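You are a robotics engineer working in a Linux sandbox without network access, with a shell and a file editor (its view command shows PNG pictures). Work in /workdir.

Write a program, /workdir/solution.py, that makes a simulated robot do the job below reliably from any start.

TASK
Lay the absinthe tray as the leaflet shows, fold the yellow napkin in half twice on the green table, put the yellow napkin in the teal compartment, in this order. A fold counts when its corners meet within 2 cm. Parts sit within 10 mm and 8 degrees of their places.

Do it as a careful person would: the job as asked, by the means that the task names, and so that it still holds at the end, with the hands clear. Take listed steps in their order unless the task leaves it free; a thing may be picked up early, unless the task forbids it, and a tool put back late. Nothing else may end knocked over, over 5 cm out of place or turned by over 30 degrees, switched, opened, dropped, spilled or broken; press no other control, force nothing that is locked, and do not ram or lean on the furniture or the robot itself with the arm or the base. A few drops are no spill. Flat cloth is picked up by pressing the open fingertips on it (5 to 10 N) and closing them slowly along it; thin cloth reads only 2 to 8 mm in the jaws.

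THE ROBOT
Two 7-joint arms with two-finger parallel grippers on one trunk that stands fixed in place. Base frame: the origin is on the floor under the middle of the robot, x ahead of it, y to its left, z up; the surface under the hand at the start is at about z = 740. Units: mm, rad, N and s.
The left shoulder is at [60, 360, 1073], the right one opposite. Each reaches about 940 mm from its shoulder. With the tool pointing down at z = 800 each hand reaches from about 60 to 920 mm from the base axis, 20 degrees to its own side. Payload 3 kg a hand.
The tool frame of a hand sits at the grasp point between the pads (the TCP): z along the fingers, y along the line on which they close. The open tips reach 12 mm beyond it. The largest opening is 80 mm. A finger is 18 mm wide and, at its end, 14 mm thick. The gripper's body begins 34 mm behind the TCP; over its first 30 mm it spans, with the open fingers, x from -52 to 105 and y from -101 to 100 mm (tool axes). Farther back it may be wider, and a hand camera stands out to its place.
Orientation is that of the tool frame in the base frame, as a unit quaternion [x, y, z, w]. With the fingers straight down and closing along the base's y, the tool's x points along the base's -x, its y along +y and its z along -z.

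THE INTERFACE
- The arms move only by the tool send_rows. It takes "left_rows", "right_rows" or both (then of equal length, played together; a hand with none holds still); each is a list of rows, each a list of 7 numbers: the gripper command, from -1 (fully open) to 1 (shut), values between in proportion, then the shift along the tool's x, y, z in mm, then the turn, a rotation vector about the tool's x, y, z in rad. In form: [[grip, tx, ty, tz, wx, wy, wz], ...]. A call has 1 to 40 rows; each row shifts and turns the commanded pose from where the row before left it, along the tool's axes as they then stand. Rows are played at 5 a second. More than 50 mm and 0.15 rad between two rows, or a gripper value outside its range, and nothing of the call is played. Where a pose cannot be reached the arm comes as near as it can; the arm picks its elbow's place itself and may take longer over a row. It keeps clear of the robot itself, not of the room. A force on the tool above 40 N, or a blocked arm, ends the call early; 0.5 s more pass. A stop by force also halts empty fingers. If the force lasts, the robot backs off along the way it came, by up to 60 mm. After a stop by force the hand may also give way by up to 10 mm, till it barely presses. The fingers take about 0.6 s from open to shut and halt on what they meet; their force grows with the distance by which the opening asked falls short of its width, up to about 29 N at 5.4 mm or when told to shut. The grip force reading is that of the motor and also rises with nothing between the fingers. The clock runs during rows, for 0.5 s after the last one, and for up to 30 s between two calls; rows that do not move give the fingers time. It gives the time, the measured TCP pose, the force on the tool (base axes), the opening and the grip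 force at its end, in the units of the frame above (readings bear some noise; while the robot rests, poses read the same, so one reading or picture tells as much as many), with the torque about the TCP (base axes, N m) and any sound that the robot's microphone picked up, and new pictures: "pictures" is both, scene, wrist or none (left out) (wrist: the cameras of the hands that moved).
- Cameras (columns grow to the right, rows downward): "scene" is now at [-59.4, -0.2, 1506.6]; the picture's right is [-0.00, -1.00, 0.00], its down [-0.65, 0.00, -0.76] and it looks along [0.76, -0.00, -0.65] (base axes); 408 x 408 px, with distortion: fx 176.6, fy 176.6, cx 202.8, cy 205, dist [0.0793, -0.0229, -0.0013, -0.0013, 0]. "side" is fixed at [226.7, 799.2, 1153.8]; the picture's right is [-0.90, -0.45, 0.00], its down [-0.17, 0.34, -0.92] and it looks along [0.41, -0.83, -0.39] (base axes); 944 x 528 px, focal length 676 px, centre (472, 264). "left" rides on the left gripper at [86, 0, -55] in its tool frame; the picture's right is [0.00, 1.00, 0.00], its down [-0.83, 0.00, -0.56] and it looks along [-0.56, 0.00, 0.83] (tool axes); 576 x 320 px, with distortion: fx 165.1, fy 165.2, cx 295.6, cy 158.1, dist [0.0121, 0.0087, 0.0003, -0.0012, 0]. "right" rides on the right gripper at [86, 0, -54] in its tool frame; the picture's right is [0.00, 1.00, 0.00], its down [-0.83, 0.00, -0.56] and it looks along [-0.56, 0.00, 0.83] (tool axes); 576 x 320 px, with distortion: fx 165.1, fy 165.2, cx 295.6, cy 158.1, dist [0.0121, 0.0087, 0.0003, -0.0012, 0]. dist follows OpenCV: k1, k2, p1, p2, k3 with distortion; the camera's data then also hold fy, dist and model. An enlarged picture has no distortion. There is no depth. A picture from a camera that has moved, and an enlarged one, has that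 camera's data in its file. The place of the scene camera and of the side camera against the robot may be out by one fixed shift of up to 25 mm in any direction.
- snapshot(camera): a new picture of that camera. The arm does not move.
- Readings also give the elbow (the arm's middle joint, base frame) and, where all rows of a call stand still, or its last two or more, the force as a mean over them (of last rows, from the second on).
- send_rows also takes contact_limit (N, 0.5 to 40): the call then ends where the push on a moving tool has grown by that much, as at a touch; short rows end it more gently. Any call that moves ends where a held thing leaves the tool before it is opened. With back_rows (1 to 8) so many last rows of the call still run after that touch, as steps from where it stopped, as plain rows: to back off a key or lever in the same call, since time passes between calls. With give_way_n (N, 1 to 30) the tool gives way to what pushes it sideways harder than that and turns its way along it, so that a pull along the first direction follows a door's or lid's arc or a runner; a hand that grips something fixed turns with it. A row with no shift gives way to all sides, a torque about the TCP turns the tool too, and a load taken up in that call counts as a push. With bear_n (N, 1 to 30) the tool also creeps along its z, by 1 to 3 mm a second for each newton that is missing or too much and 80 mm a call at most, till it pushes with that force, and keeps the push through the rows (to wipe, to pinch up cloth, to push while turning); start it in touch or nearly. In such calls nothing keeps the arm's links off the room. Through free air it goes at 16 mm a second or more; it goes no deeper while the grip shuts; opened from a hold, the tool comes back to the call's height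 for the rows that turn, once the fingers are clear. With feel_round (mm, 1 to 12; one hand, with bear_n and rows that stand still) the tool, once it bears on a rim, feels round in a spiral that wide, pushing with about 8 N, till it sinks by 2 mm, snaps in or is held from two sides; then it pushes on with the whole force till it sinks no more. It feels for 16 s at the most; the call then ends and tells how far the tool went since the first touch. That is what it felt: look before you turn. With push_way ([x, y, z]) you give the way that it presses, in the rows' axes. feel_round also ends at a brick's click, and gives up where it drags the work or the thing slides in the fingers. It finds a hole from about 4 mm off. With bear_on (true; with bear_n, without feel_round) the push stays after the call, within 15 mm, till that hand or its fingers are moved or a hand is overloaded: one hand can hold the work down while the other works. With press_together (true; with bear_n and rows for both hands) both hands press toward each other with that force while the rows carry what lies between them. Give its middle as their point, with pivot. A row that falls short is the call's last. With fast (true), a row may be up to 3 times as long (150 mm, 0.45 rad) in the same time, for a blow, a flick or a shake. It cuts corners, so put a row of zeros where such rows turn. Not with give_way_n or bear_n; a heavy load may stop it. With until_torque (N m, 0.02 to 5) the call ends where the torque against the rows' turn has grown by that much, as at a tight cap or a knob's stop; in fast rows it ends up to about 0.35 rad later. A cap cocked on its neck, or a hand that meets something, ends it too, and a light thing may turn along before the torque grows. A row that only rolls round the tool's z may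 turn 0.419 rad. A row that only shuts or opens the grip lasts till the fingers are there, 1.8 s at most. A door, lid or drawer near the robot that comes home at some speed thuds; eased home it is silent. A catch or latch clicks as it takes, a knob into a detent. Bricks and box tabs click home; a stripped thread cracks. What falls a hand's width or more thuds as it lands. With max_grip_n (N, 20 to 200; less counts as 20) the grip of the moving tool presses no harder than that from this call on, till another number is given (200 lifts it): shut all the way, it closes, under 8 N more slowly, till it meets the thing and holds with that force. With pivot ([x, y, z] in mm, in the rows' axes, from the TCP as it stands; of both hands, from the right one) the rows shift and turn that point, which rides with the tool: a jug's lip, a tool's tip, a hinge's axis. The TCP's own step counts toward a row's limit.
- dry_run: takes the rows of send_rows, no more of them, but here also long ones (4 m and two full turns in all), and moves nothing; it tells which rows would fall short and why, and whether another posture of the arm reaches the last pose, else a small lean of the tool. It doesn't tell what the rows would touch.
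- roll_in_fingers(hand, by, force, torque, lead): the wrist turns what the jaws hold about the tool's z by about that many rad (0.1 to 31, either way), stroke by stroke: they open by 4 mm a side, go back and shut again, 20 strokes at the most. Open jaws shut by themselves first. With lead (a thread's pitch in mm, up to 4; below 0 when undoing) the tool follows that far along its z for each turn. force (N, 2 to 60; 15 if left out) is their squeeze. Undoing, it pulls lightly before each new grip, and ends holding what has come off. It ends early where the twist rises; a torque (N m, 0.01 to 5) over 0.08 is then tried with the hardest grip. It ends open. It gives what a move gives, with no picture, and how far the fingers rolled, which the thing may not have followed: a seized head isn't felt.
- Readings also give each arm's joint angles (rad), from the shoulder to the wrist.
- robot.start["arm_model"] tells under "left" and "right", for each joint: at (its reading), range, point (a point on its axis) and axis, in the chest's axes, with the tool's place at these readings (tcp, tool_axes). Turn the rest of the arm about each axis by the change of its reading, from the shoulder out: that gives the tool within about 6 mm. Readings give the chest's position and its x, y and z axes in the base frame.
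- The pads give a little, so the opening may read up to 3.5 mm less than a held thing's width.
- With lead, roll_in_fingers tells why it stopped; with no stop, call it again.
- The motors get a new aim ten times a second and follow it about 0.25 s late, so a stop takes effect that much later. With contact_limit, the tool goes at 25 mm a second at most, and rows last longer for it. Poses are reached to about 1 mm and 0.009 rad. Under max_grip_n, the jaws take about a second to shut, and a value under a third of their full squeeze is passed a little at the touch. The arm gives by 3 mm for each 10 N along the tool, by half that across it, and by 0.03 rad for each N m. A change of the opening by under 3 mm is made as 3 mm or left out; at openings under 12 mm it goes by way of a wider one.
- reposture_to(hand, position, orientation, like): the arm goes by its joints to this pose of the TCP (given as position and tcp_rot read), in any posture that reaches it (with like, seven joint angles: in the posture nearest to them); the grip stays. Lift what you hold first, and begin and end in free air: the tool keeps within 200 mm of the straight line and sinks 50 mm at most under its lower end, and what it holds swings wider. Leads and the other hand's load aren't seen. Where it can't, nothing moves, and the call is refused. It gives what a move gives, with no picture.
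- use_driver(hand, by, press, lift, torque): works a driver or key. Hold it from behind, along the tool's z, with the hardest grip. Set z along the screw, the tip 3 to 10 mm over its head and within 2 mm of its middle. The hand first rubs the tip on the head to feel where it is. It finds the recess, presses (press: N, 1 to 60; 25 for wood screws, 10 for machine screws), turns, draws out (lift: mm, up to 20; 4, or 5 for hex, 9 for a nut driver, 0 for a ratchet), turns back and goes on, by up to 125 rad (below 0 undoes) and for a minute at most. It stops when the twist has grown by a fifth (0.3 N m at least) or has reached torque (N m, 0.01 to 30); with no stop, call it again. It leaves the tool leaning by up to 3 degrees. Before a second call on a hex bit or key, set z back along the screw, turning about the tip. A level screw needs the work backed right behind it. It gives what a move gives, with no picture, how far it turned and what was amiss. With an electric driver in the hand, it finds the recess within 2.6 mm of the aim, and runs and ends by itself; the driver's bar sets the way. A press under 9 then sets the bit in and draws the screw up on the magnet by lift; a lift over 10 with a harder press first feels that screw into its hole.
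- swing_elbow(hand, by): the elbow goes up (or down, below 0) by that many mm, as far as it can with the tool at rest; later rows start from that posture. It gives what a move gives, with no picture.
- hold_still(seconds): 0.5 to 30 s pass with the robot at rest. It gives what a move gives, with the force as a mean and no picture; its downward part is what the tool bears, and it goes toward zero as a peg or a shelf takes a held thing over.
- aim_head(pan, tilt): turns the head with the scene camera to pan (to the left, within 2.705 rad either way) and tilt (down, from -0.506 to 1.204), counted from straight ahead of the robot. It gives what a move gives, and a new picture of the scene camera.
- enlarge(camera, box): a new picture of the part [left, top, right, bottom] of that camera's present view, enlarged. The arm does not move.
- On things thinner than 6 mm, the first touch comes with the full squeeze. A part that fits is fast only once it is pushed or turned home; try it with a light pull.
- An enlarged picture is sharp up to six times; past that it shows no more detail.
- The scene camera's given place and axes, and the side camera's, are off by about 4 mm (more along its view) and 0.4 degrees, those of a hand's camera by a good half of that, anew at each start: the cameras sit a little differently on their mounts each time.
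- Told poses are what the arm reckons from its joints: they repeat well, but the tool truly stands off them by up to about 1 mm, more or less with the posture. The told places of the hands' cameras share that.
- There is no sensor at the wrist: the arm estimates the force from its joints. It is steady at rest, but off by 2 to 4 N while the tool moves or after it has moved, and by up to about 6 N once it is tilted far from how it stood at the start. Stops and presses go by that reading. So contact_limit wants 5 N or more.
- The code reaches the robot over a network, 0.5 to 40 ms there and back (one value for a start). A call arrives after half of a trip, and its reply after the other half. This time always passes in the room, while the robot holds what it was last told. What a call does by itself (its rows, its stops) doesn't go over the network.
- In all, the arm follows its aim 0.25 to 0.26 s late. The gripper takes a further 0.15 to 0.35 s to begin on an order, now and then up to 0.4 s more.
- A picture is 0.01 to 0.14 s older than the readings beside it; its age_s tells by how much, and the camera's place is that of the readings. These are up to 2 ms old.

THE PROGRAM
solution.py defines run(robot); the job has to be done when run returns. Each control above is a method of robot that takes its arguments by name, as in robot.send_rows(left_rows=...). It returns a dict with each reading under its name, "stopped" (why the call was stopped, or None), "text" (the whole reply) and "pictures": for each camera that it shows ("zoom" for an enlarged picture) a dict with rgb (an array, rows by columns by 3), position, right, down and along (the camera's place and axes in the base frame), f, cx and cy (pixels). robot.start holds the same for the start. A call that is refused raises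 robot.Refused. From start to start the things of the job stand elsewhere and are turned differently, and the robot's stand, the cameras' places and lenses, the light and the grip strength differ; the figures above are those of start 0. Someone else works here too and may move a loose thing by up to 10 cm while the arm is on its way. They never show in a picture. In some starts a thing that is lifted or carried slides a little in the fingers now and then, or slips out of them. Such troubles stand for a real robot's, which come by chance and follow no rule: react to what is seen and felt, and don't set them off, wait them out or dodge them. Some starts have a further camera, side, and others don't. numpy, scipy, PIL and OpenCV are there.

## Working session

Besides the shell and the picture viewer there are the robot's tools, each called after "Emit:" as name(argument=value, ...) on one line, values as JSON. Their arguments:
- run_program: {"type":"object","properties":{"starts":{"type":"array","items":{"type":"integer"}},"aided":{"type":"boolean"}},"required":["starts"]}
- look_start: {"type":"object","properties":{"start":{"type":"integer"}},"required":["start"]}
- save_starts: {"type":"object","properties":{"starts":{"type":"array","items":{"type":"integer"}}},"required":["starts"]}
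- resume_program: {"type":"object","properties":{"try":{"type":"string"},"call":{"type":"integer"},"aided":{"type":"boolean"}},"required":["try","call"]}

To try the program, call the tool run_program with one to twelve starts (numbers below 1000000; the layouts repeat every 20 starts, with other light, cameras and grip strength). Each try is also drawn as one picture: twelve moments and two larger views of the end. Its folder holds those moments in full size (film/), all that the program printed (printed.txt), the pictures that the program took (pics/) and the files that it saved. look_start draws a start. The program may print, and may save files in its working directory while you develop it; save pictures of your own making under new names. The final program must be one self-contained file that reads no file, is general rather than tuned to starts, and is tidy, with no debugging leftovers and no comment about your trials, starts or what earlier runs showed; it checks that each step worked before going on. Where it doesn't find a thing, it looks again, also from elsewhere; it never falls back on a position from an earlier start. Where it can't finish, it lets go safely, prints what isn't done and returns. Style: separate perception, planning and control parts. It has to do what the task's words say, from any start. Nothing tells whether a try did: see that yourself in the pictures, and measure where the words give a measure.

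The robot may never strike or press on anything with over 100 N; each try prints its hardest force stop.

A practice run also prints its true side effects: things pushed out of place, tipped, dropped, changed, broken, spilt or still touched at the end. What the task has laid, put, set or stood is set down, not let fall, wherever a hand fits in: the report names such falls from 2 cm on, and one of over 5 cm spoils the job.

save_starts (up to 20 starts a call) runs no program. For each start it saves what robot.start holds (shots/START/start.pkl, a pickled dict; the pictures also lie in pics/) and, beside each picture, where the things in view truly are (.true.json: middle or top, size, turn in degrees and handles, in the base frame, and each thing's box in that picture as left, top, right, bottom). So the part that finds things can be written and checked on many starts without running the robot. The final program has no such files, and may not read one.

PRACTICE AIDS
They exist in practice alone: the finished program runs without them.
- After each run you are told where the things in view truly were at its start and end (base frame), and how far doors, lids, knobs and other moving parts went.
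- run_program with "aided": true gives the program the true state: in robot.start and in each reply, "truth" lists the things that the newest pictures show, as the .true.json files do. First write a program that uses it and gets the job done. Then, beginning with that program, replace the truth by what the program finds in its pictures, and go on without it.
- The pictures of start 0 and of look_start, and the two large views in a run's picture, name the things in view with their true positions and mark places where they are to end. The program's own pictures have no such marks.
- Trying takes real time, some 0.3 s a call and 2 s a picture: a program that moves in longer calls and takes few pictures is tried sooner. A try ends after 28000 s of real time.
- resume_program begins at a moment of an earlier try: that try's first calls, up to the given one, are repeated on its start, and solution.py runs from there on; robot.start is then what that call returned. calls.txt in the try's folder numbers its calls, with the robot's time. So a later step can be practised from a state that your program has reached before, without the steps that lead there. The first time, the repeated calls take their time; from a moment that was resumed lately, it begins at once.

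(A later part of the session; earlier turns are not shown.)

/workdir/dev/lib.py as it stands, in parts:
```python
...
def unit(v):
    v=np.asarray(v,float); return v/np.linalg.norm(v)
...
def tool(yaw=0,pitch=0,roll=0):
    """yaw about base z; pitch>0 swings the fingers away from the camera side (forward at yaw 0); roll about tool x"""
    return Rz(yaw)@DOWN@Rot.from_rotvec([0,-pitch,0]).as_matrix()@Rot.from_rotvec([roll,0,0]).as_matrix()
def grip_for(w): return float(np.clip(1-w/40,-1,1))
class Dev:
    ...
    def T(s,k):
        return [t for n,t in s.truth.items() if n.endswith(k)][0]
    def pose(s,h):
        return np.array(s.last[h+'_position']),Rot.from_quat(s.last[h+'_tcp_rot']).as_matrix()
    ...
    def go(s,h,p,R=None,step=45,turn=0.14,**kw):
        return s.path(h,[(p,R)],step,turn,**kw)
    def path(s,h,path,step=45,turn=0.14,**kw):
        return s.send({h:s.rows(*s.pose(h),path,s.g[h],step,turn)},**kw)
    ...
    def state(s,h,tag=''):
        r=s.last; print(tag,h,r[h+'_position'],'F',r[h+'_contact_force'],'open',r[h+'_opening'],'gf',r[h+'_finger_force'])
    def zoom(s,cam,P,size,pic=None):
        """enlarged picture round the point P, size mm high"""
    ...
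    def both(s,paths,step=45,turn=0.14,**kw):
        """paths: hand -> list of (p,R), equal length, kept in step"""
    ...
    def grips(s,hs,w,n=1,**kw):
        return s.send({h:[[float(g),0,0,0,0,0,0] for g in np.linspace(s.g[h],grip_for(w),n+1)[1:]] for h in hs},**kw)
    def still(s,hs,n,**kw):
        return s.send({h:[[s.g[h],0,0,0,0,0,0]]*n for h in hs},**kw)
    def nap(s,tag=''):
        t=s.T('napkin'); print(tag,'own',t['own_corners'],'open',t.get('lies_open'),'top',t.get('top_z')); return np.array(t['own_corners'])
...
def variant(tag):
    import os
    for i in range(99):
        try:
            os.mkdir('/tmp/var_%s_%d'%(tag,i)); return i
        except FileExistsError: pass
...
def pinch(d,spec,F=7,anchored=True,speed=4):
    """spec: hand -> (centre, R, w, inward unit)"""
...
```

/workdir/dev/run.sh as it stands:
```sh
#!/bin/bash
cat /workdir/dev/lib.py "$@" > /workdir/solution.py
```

View /tmp/m.png

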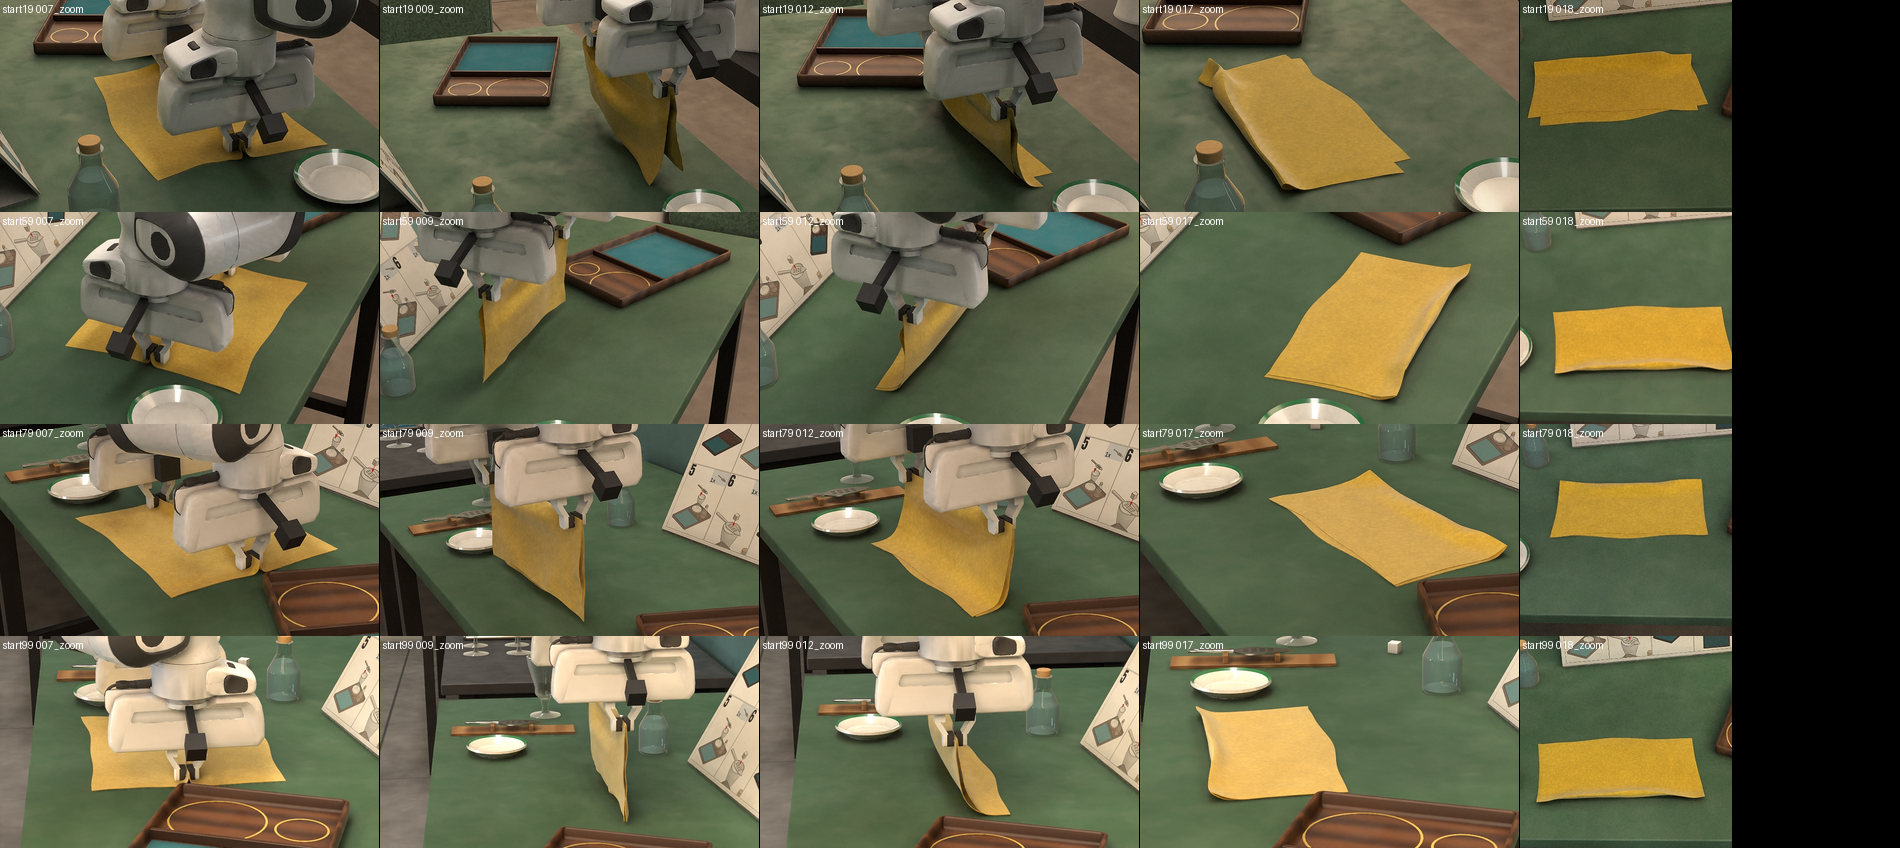

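```bash
cd /workdir/dev; cat >> lib.py <<'E'
def fold1(d,lay=-1,w=60,b=20,F=7):
    H=('left','right')
    NL,NR,FR,FL=C=np.array(d.T('napkin')['own_corners']); M=C.mean(0)
    ex=unit((FL-NL)+(FR-NR)); ey=np.cross(up,ex); yaw=math.atan2(ex[1],ex[0])
    spec={'left':((NL+FL)/2-ey*b,tool(yaw-math.pi/2),w,ex),'right':((NR+FR)/2+ey*b,tool(yaw+math.pi/2),w,ex)}
    d.both({h:[(s[0]+up*200,s[1])] for h,s in spec.items()})
    pinch(d,spec,F,anchored=False)
    P={h:d.pose(h)[0] for h in H}
    top=147
    d.both({h:[(P[h]+up*top-ex*lay*80,None),(P[h]+up*(top-50)-ex*lay*10,None),(P[h]+up*6+ex*lay*110,None)] for h in H},step=15)
    d.grips(H,30,2)
    d.both({h:[(P[h]+up*60+ex*lay*110,None),(P[h]+up*250+ey*(150 if h=='left' else -150),tool(0))] for h in H},step=40)
    return ex,ey
def spread(C):
    return round(max(np.linalg.norm(a-b) for a in C for b in C),1)
E
cat > e7.py <<'E'
def run(robot):
    d=Dev(robot); t0=time.time(); v=variant('e7')
    w,off,F=[(60,72,7),(60,50,10),(70,72,10),(50,60,7)][v]
    print('variant',v,w,off,F)
    ex,ey=fold1(d,-1)
    d.zoom('scene',[600,0,740],380); C=d.nap('one'); NL,NR,FR,FL=C
    h='right'; H=(h,); c=C.mean(0)-ex*off; M=c; R=tool(math.atan2(ex[1],ex[0]))
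    d.go(h,c+up*150,R)
    pinch(d,{h:(c,R,w,ey)},F,anchored=False)
    d.zoom('side',M,200); d.nap('shut')
    P=d.pose(h)[0]; lay=-ey; top=150
    d.path(h,[(P+up*top-lay*110,None)],step=15)
    d.zoom('side',M+up*80-lay*110,250); d.nap('hang')
    d.path(h,[(P+up*(top-50)-lay*40,None),(P+up*8+lay*80,None)],step=12)
    d.grips(H,30,4)
    d.path(h,[(P+up*60+lay*80,None),(P+up*250+lay*250,None)],step=30); d.zoom('side',M,150); C=d.nap('gone')
    d.zoom('scene',M,250); print('spread',spread(C))
E
./run.sh e7.py
```

```text
(no output)
```

Emit:
run_program(starts=[19,59,79,99], aided=true)

```text
start 19: the program ran to its end; ended at 48 s after 20 calls; force stops 0; side effects: none; picture: runs/010_start19/film.png
truly, at the start (base frame, mm): walnut serving tray middle [637.0, -381.0, 751.0], turned -22.0 degrees; corked water carafe middle [810.0, 212.0, 794.0], turned 175.0 degrees; green-rimmed saucer middle [526.0, 243.0, 749.0], turned -25.0 degrees; absinthe glass middle [634.0, 485.0, 803.0], turned 75.0 degrees; slotted spoon middle [543.0, 376.0, 760.0], turned 177.0 degrees; sugar cube middle [776.0, 412.0, 748.0], turned 60.0 degrees; yellow napkin middle [616.0, 4.0, 740.0], its own corners [[453.0, 154.0, 741.0], [466.0, -148.0, 741.0], [770.0, -141.0, 741.0], [756.0, 162.0, 741.0]], 100% lying open; green table top [770.0, 0.0, 740.0], turned -90.0 degrees; teal compartment top [612.0, -442.0, 746.0], turned -22.0 degrees; spoon rest middle [562.0, 375.0, 749.0], turned -93.0 degrees; leaflet middle [983.0, -56.0, 873.0], turned -81.0 degrees
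truly, at the end (base frame, mm): walnut serving tray middle [637.0, -381.0, 751.0], turned -22.0 degrees; corked water carafe middle [810.0, 212.0, 794.0], turned 175.0 degrees; green-rimmed saucer middle [526.0, 243.0, 749.0], turned -25.0 degrees; absinthe glass middle [634.0, 485.0, 803.0], turned 75.0 degrees; slotted spoon middle [543.0, 376.0, 760.0], turned 177.0 degrees; sugar cube middle [776.0, 412.0, 748.0], turned 60.0 degrees; yellow napkin middle [551.0, 1.0, 751.0], its own corners [[564.0, 122.0, 741.0], [592.0, 48.0, 741.0], [604.0, 41.0, 750.0], [607.0, 62.0, 754.0]], 26% lying open; green table top [770.0, 0.0, 740.0], turned -90.0 degrees; teal compartment top [612.0, -442.0, 746.0], turned -22.0 degrees; spoon rest middle [562.0, 375.0, 749.0], turned -93.0 degrees
variant 2 70 72 10
shut left [606.8, 138.4, 753.8] F [-0.9, 1.5, 7.2] open 2.0 gf 22.4
shut right [617.6, -124.2, 753.9] F [-0.3, 1.6, 7.5] open 2.0 gf 22.7
one own [[623.0, 164.0, 741.0], [636.0, -139.0, 741.0], [640.0, -141.0, 742.0], [619.0, 161.0, 742.0]] open 0.53 top 759.0
shut right [559.1, 10.5, 754.3] F [0.1, -1.1, 10.1] open 13.9 gf 23.4
shut own [[625.0, 141.0, 741.0], [635.0, -112.0, 741.0], [639.0, -114.0, 742.0], [622.0, 134.0, 742.0]] open 0.43 top 779.0
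hang own [[582.0, 172.0, 741.0], [597.0, 82.0, 741.0], [627.0, 106.0, 759.0], [609.0, 156.0, 764.0]] open 0.15 top 908.0
gone own [[564.0, 122.0, 741.0], [592.0, 48.0, 741.0], [604.0, 41.0, 750.0], [607.0, 62.0, 754.0]] open 0.26 top 780.0
spread 90.8

start 59: the program ran to its end; ended at 49 s after 20 calls; force stops 0; side effects: none; picture: runs/010_start59/film.png
truly, at the start (base frame, mm): walnut serving tray middle [637.0, -381.0, 751.0], turned -22.0 degrees; corked water carafe middle [810.0, 212.0, 794.0], turned 175.0 degrees; green-rimmed saucer middle [526.0, 243.0, 749.0], turned -25.0 degrees; absinthe glass middle [634.0, 485.0, 803.0], turned 75.0 degrees; slotted spoon middle [543.0, 376.0, 760.0], turned 177.0 degrees; sugar cube middle [776.0, 412.0, 748.0], turned 60.0 degrees; yellow napkin middle [616.0, 4.0, 740.0], its own corners [[453.0, 154.0, 741.0], [466.0, -148.0, 741.0], [770.0, -141.0, 741.0], [756.0, 162.0, 741.0]], 100% lying open; green table top [770.0, 0.0, 740.0], turned -90.0 degrees; teal compartment top [612.0, -442.0, 746.0], turned -22.0 degrees; spoon rest middle [562.0, 375.0, 749.0], turned -93.0 degrees
truly, at the end (base frame, mm): walnut serving tray middle [637.0, -381.0, 751.0], turned -22.0 degrees; corked water carafe middle [810.0, 212.0, 794.0], turned 175.0 degrees; green-rimmed saucer middle [526.0, 243.0, 749.0], turned -25.0 degrees; absinthe glass middle [634.0, 485.0, 803.0], turned 75.0 degrees; slotted spoon middle [543.0, 376.0, 760.0], turned 177.0 degrees; sugar cube middle [776.0, 412.0, 748.0], turned 60.0 degrees; yellow napkin middle [552.0, -1.0, 753.0], its own corners [[519.0, 141.0, 741.0], [600.0, -7.0, 741.0], [616.0, 54.0, 741.0], [613.0, 66.0, 741.0]], 28% lying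 open; green table top [770.0, 0.0, 740.0], turned -90.0 degrees; teal compartment top [612.0, -442.0, 746.0], turned -22.0 degrees; spoon rest middle [562.0, 375.0, 749.0], turned -93.0 degrees
variant 0 60 72 7
shut left [607.2, 137.6, 753.6] F [-1.1, 1.4, 7.2] open 1.9 gf 39.9
shut right [619.3, -124.2, 753.4] F [0.1, -1.5, 6.0] open 2.2 gf 22.3
one own [[624.0, 164.0, 741.0], [638.0, -139.0, 741.0], [641.0, -141.0, 742.0], [621.0, 160.0, 742.0]] open 0.53 top 759.0
shut right [560.6, 10.7, 753.5] F [0.1, -0.5, 9.0] open 12.3 gf 34.7
shut own [[622.0, 144.0, 741.0], [639.0, -114.0, 741.0], [642.0, -116.0, 742.0], [619.0, 139.0, 742.0]] open 0.44 top 779.0
hang own [[588.0, 175.0, 741.0], [604.0, 30.0, 741.0], [611.0, 142.0, 759.0], [586.0, 135.0, 754.0]] open 0.18 top 910.0
gone own [[519.0, 141.0, 741.0], [600.0, -7.0, 741.0], [616.0, 54.0, 741.0], [613.0, 66.0, 741.0]] open 0.28 top 788.0
spread 168.7

start 79: the program ran to its end; ended at 49 s after 20 calls; force stops 0; side effects: none; picture: runs/010_start79/film.png
truly, at the start (base frame, mm): walnut serving tray middle [637.0, -381.0, 751.0], turned -22.0 degrees; corked water carafe middle [810.0, 212.0, 794.0], turned 175.0 degrees; green-rimmed saucer middle [526.0, 243.0, 749.0], turned -25.0 degrees; absinthe glass middle [634.0, 485.0, 803.0], turned 75.0 degrees; slotted spoon middle [543.0, 376.0, 760.0], turned 177.0 degrees; sugar cube middle [776.0, 412.0, 748.0], turned 60.0 degrees; yellow napkin middle [616.0, 4.0, 740.0], its own corners [[453.0, 154.0, 741.0], [466.0, -148.0, 741.0], [770.0, -141.0, 741.0], [756.0, 162.0, 741.0]], 100% lying open; green table top [770.0, 0.0, 740.0], turned -90.0 degrees; teal compartment top [612.0, -442.0, 746.0], turned -22.0 degrees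; spoon rest middle [562.0, 375.0, 749.0], turned -93.0 degrees
truly, at the end (base frame, mm): walnut serving tray middle [637.0, -381.0, 751.0], turned -22.0 degrees; corked water carafe middle [810.0, 212.0, 794.0], turned 175.0 degrees; green-rimmed saucer middle [526.0, 243.0, 749.0], turned -25.0 degrees; absinthe glass middle [634.0, 485.0, 803.0], turned 75.0 degrees; slotted spoon middle [543.0, 376.0, 760.0], turned 177.0 degrees; sugar cube middle [776.0, 412.0, 748.0], turned 60.0 degrees; yellow napkin middle [552.0, -21.0, 747.0], its own corners [[598.0, 82.0, 741.0], [581.0, 40.0, 741.0], [623.0, 40.0, 741.0], [600.0, 64.0, 742.0]], 28% lying open; green table top [770.0, 0.0, 740.0], turned -90.0 degrees; teal compartment top [612.0, -442.0, 746.0], turned -22.0 degrees; spoon rest middle [562.0, 375.0, 749.0], turned -93.0 degrees
variant 1 60 50 10
shut left [606.4, 137.3, 753.6] F [2.0, 1.4, 7.1] open 2.4 gf 5.3
shut right [619.0, -124.3, 753.5] F [-2.0, -1.8, 6.9] open 2.4 gf 9.9
one own [[624.0, 165.0, 741.0], [640.0, -138.0, 741.0], [641.0, -141.0, 742.0], [619.0, 160.0, 742.0]] open 0.54 top 758.0
shut right [582.6, 9.7, 753.8] F [-0.4, -0.8, 9.3] open 1.9 gf 24.5
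shut own [[612.0, 150.0, 741.0], [636.0, -116.0, 741.0], [639.0, -114.0, 741.0], [612.0, 134.0, 742.0]] open 0.43 top 796.0
hang own [[601.0, 149.0, 741.0], [588.0, 96.0, 741.0], [624.0, 111.0, 759.0], [599.0, 159.0, 762.0]] open 0.13 top 904.0
gone own [[598.0, 82.0, 741.0], [581.0, 40.0, 741.0], [623.0, 40.0, 741.0], [600.0, 64.0, 742.0]] open 0.28 top 775.0
spread 48.9

start 99: the program ran to its end; ended at 58 s after 20 calls; force stops 0; side effects: none; picture: runs/010_start99/film.png
truly, at the start (base frame, mm): walnut serving tray middle [637.0, -380.0, 751.0], turned -22.0 degrees; corked water carafe middle [810.0, 212.0, 794.0], turned 175.0 degrees; green-rimmed saucer middle [526.0, 243.0, 749.0], turned -25.0 degrees; absinthe glass middle [634.0, 485.0, 803.0], turned 75.0 degrees; slotted spoon middle [543.0, 376.0, 760.0], turned 177.0 degrees; sugar cube middle [776.0, 413.0, 748.0], turned 60.0 degrees; yellow napkin middle [616.0, 4.0, 740.0], its own corners [[453.0, 154.0, 741.0], [466.0, -148.0, 741.0], [770.0, -140.0, 741.0], [756.0, 162.0, 741.0]], 100% lying open; green table top [770.0, 0.0, 740.0], turned -90.0 degrees; teal compartment top [612.0, -442.0, 746.0], turned -22.0 degrees; spoon rest middle [562.0, 375.0, 749.0], turned -93.0 degrees
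truly, at the end (base frame, mm): walnut serving tray middle [637.0, -380.0, 751.0], turned -22.0 degrees; corked water carafe middle [810.0, 212.0, 794.0], turned 175.0 degrees; green-rimmed saucer middle [526.0, 243.0, 749.0], turned -25.0 degrees; absinthe glass middle [634.0, 485.0, 803.0], turned 75.0 degrees; slotted spoon middle [543.0, 376.0, 760.0], turned 177.0 degrees; sugar cube middle [776.0, 413.0, 748.0], turned 60.0 degrees; yellow napkin middle [558.0, 2.0, 753.0], its own corners [[537.0, 140.0, 741.0], [588.0, -51.0, 741.0], [610.0, 57.0, 744.0], [589.0, 73.0, 757.0]], 29% lying open; green table top [770.0, 0.0, 740.0], turned -90.0 degrees; teal compartment top [612.0, -442.0, 746.0], turned -22.0 degrees; spoon rest middle [562.0, 375.0, 749.0], turned -93.0 degrees
variant 3 50 60 7
shut left [605.9, 137.3, 753.6] F [1.4, -2.6, 5.9] open 2.0 gf 38.9
shut right [617.6, -123.8, 754.4] F [0.1, 0.4, 7.1] open 2.0 gf 39.6
one own [[623.0, 163.0, 741.0], [635.0, -140.0, 741.0], [639.0, -142.0, 742.0], [621.0, 159.0, 742.0]] open 0.54 top 759.0
shut right [570.6, 9.5, 754.7] F [1.0, 0.6, 7.0] open 1.9 gf 39.3
shut own [[597.0, 164.0, 741.0], [635.0, -117.0, 741.0], [640.0, -115.0, 741.0], [598.0, 141.0, 742.0]] open 0.45 top 779.0
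hang own [[559.0, 207.0, 741.0], [587.0, -23.0, 741.0], [632.0, 114.0, 763.0], [593.0, 141.0, 757.0]] open 0.21 top 909.0
gone own [[537.0, 140.0, 741.0], [588.0, -51.0, 741.0], [610.0, 57.0, 744.0], [589.0, 73.0, 757.0]] open 0.29 top 779.0
spread 197.7
```

```bash
cd /workdir; SL=1,2,3,4 dev/mont.py 010 4 420
```

```text
(1680, 940)
```

View /tmp/m.png

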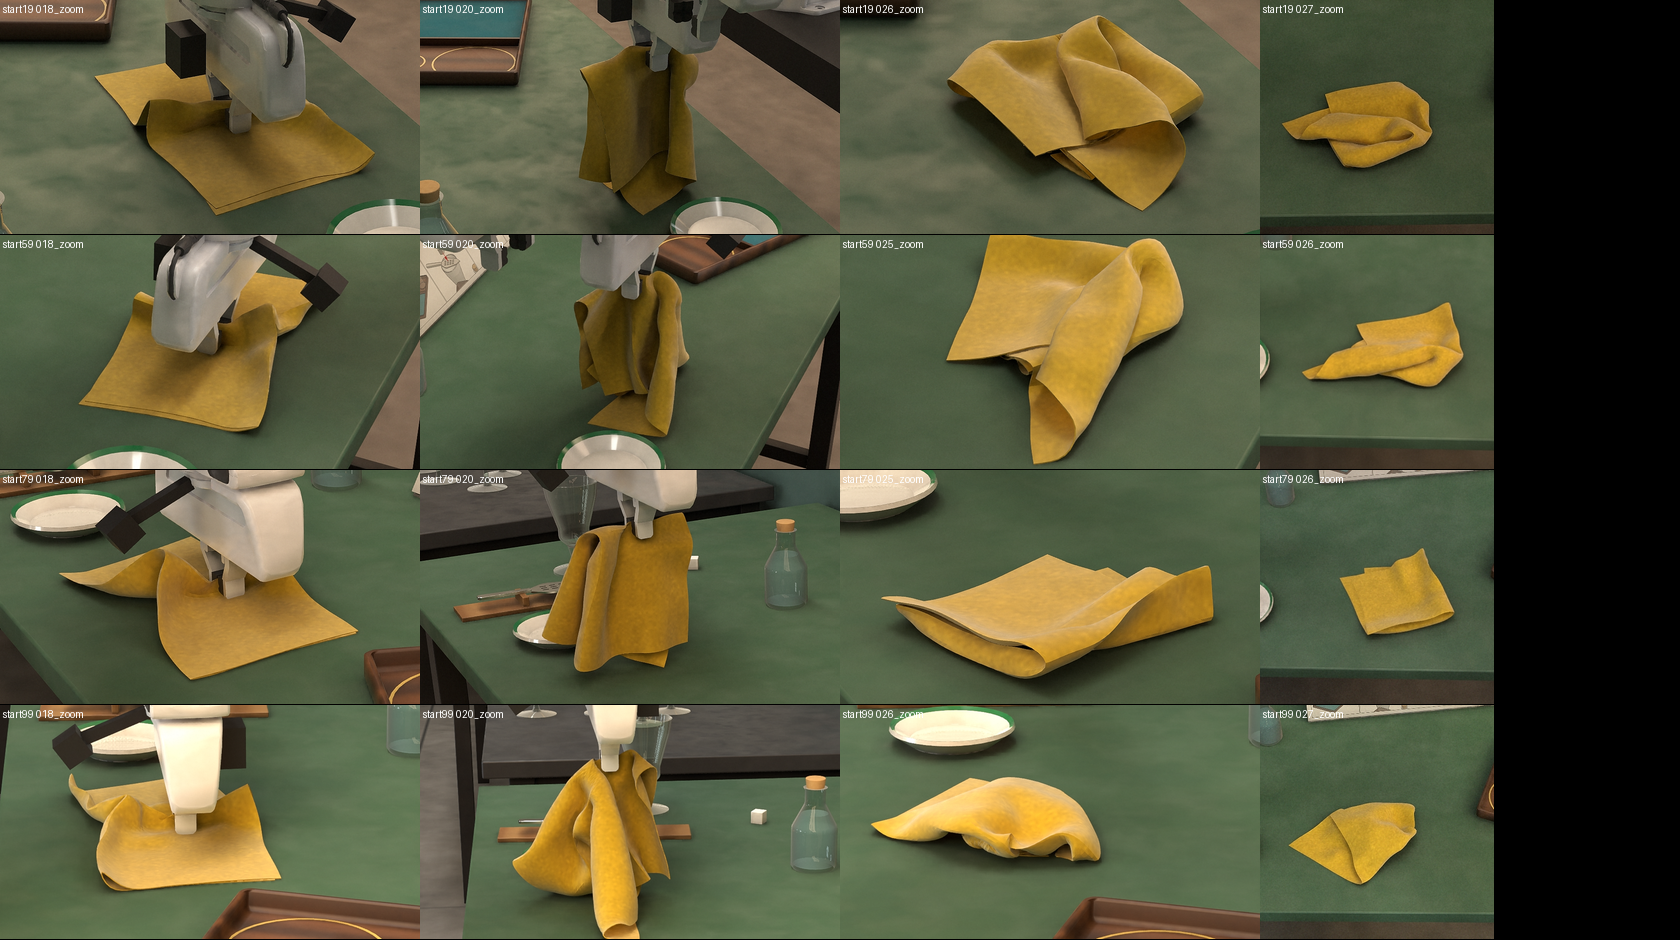

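```bash
cd /workdir/dev; tail -4 ../runs/009_start79/calls.txt; cat > e8.py <<'E'
def run(robot):
    d=Dev(robot); h='right'; H=(h,); R=tool(0)
    d.go(h,[560,0,900],R)
    for w,off,F in [(60,18,7),(72,18,10),(60,30,14)]:
        d.zoom('scene',[650,0,740],380); C=d.nap('-- %s'%((w,off,F),)); NL,NR,FR,FL=C
        ey=unit(NL+FL-NR-FR); ex=np.cross(ey,up); R=tool(math.atan2(ex[1],ex[0]))
        c=C.mean(0)+ex*(off+8); c[2]=741
        d.g[h]=grip_for(w)
        d.path(h,[(c+up*70,R),(c+up*17,R)]); d.still(H,6,bear_n=F)
        d.zoom(h,c,55)
        d.grips(H,w/2,8,bear_n=F); d.zoom(h,c,55)
        d.grips(H,0,8,bear_n=F); d.g[h]=1; d.still(H,2); d.zoom(h,c,55); d.state(h,'shut'); d.nap()
        d.go(h,c+up*60,step=12); d.zoom(h,c+up*40,60); d.state(h,'lift'); d.nap()
        d.go(h,c+up*15,step=12); d.still(H,4,bear_n=6); d.grips(H,w,10,bear_n=6); d.go(h,c+up*150,step=25)
E
./run.sh e8.py
```

```text
11 31.5 s send_rows
12 35.2 s send_rows
13 35.2 s enlarge
14 35.3 s enlarge
```

Emit:
resume_program(try="009_start79", call=14, aided=true)

```text
start 79: the program crashed; ended at 38 s after 1 calls; force stops 0; side effects: none; picture: runs/011_start79/film.png
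truly, at the start (base frame, mm): walnut serving tray middle [637.0, -381.0, 751.0], turned -22.0 degrees; corked water carafe middle [810.0, 212.0, 794.0], turned 175.0 degrees; green-rimmed saucer middle [526.0, 243.0, 749.0], turned -25.0 degrees; absinthe glass middle [634.0, 485.0, 803.0], turned 75.0 degrees; slotted spoon middle [543.0, 376.0, 760.0], turned 177.0 degrees; sugar cube middle [776.0, 412.0, 748.0], turned 60.0 degrees; yellow napkin middle [616.0, 4.0, 740.0], its own corners [[453.0, 154.0, 741.0], [466.0, -148.0, 741.0], [770.0, -141.0, 741.0], [756.0, 162.0, 741.0]], 100% lying open; green table top [770.0, 0.0, 740.0], turned -90.0 degrees; teal compartment top [612.0, -442.0, 746.0], turned -22.0 degrees; spoon rest middle [562.0, 375.0, 749.0], turned -93.0 degrees
truly, at the end (base frame, mm): walnut serving tray middle [637.0, -381.0, 751.0], turned -22.0 degrees; corked water carafe middle [810.0, 212.0, 794.0], turned 175.0 degrees; green-rimmed saucer middle [526.0, 243.0, 749.0], turned -25.0 degrees; absinthe glass middle [634.0, 485.0, 803.0], turned 75.0 degrees; slotted spoon middle [543.0, 376.0, 760.0], turned 177.0 degrees; sugar cube middle [776.0, 412.0, 748.0], turned 60.0 degrees; yellow napkin middle [664.0, 5.0, 742.0], its own corners [[585.0, 158.0, 741.0], [597.0, -145.0, 742.0], [599.0, -147.0, 741.0], [593.0, 154.0, 741.0]], 53% lying open; green table top [770.0, 0.0, 740.0], turned -90.0 degrees; teal compartment top [612.0, -442.0, 746.0], turned -22.0 degrees; spoon rest middle [562.0, 375.0, 749.0], turned -93.0 degrees; leaflet middle [983.0, -56.0, 873.0], turned -81.0 degrees
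Traceback (most recent call last):
  File "solution.py", line 133, in run
    d.zoom('scene',[650,0,740],380); C=d.nap('-- %s'%((w,off,F),)); NL,NR,FR,FL=C
    ~~~~~~^^^^^^^^^^^^^^^^^^^^^^^^^
  File "solution.py", line 59, in zoom
    pic=pic or s.r.start['pictures'][cam]; pos=pic['position']; ax=np.array([pic['right'],pic['down'],pic['along']]).T
               ~~~~~~~~~~~~~~~~~~~~~^^^^^
KeyError: 'scene'
```

```bash
cd /workdir; ls runs | tail -2; dev/mont.py 011 5 380
```

```text
010_start99
011_start79
(1900, 212)
```

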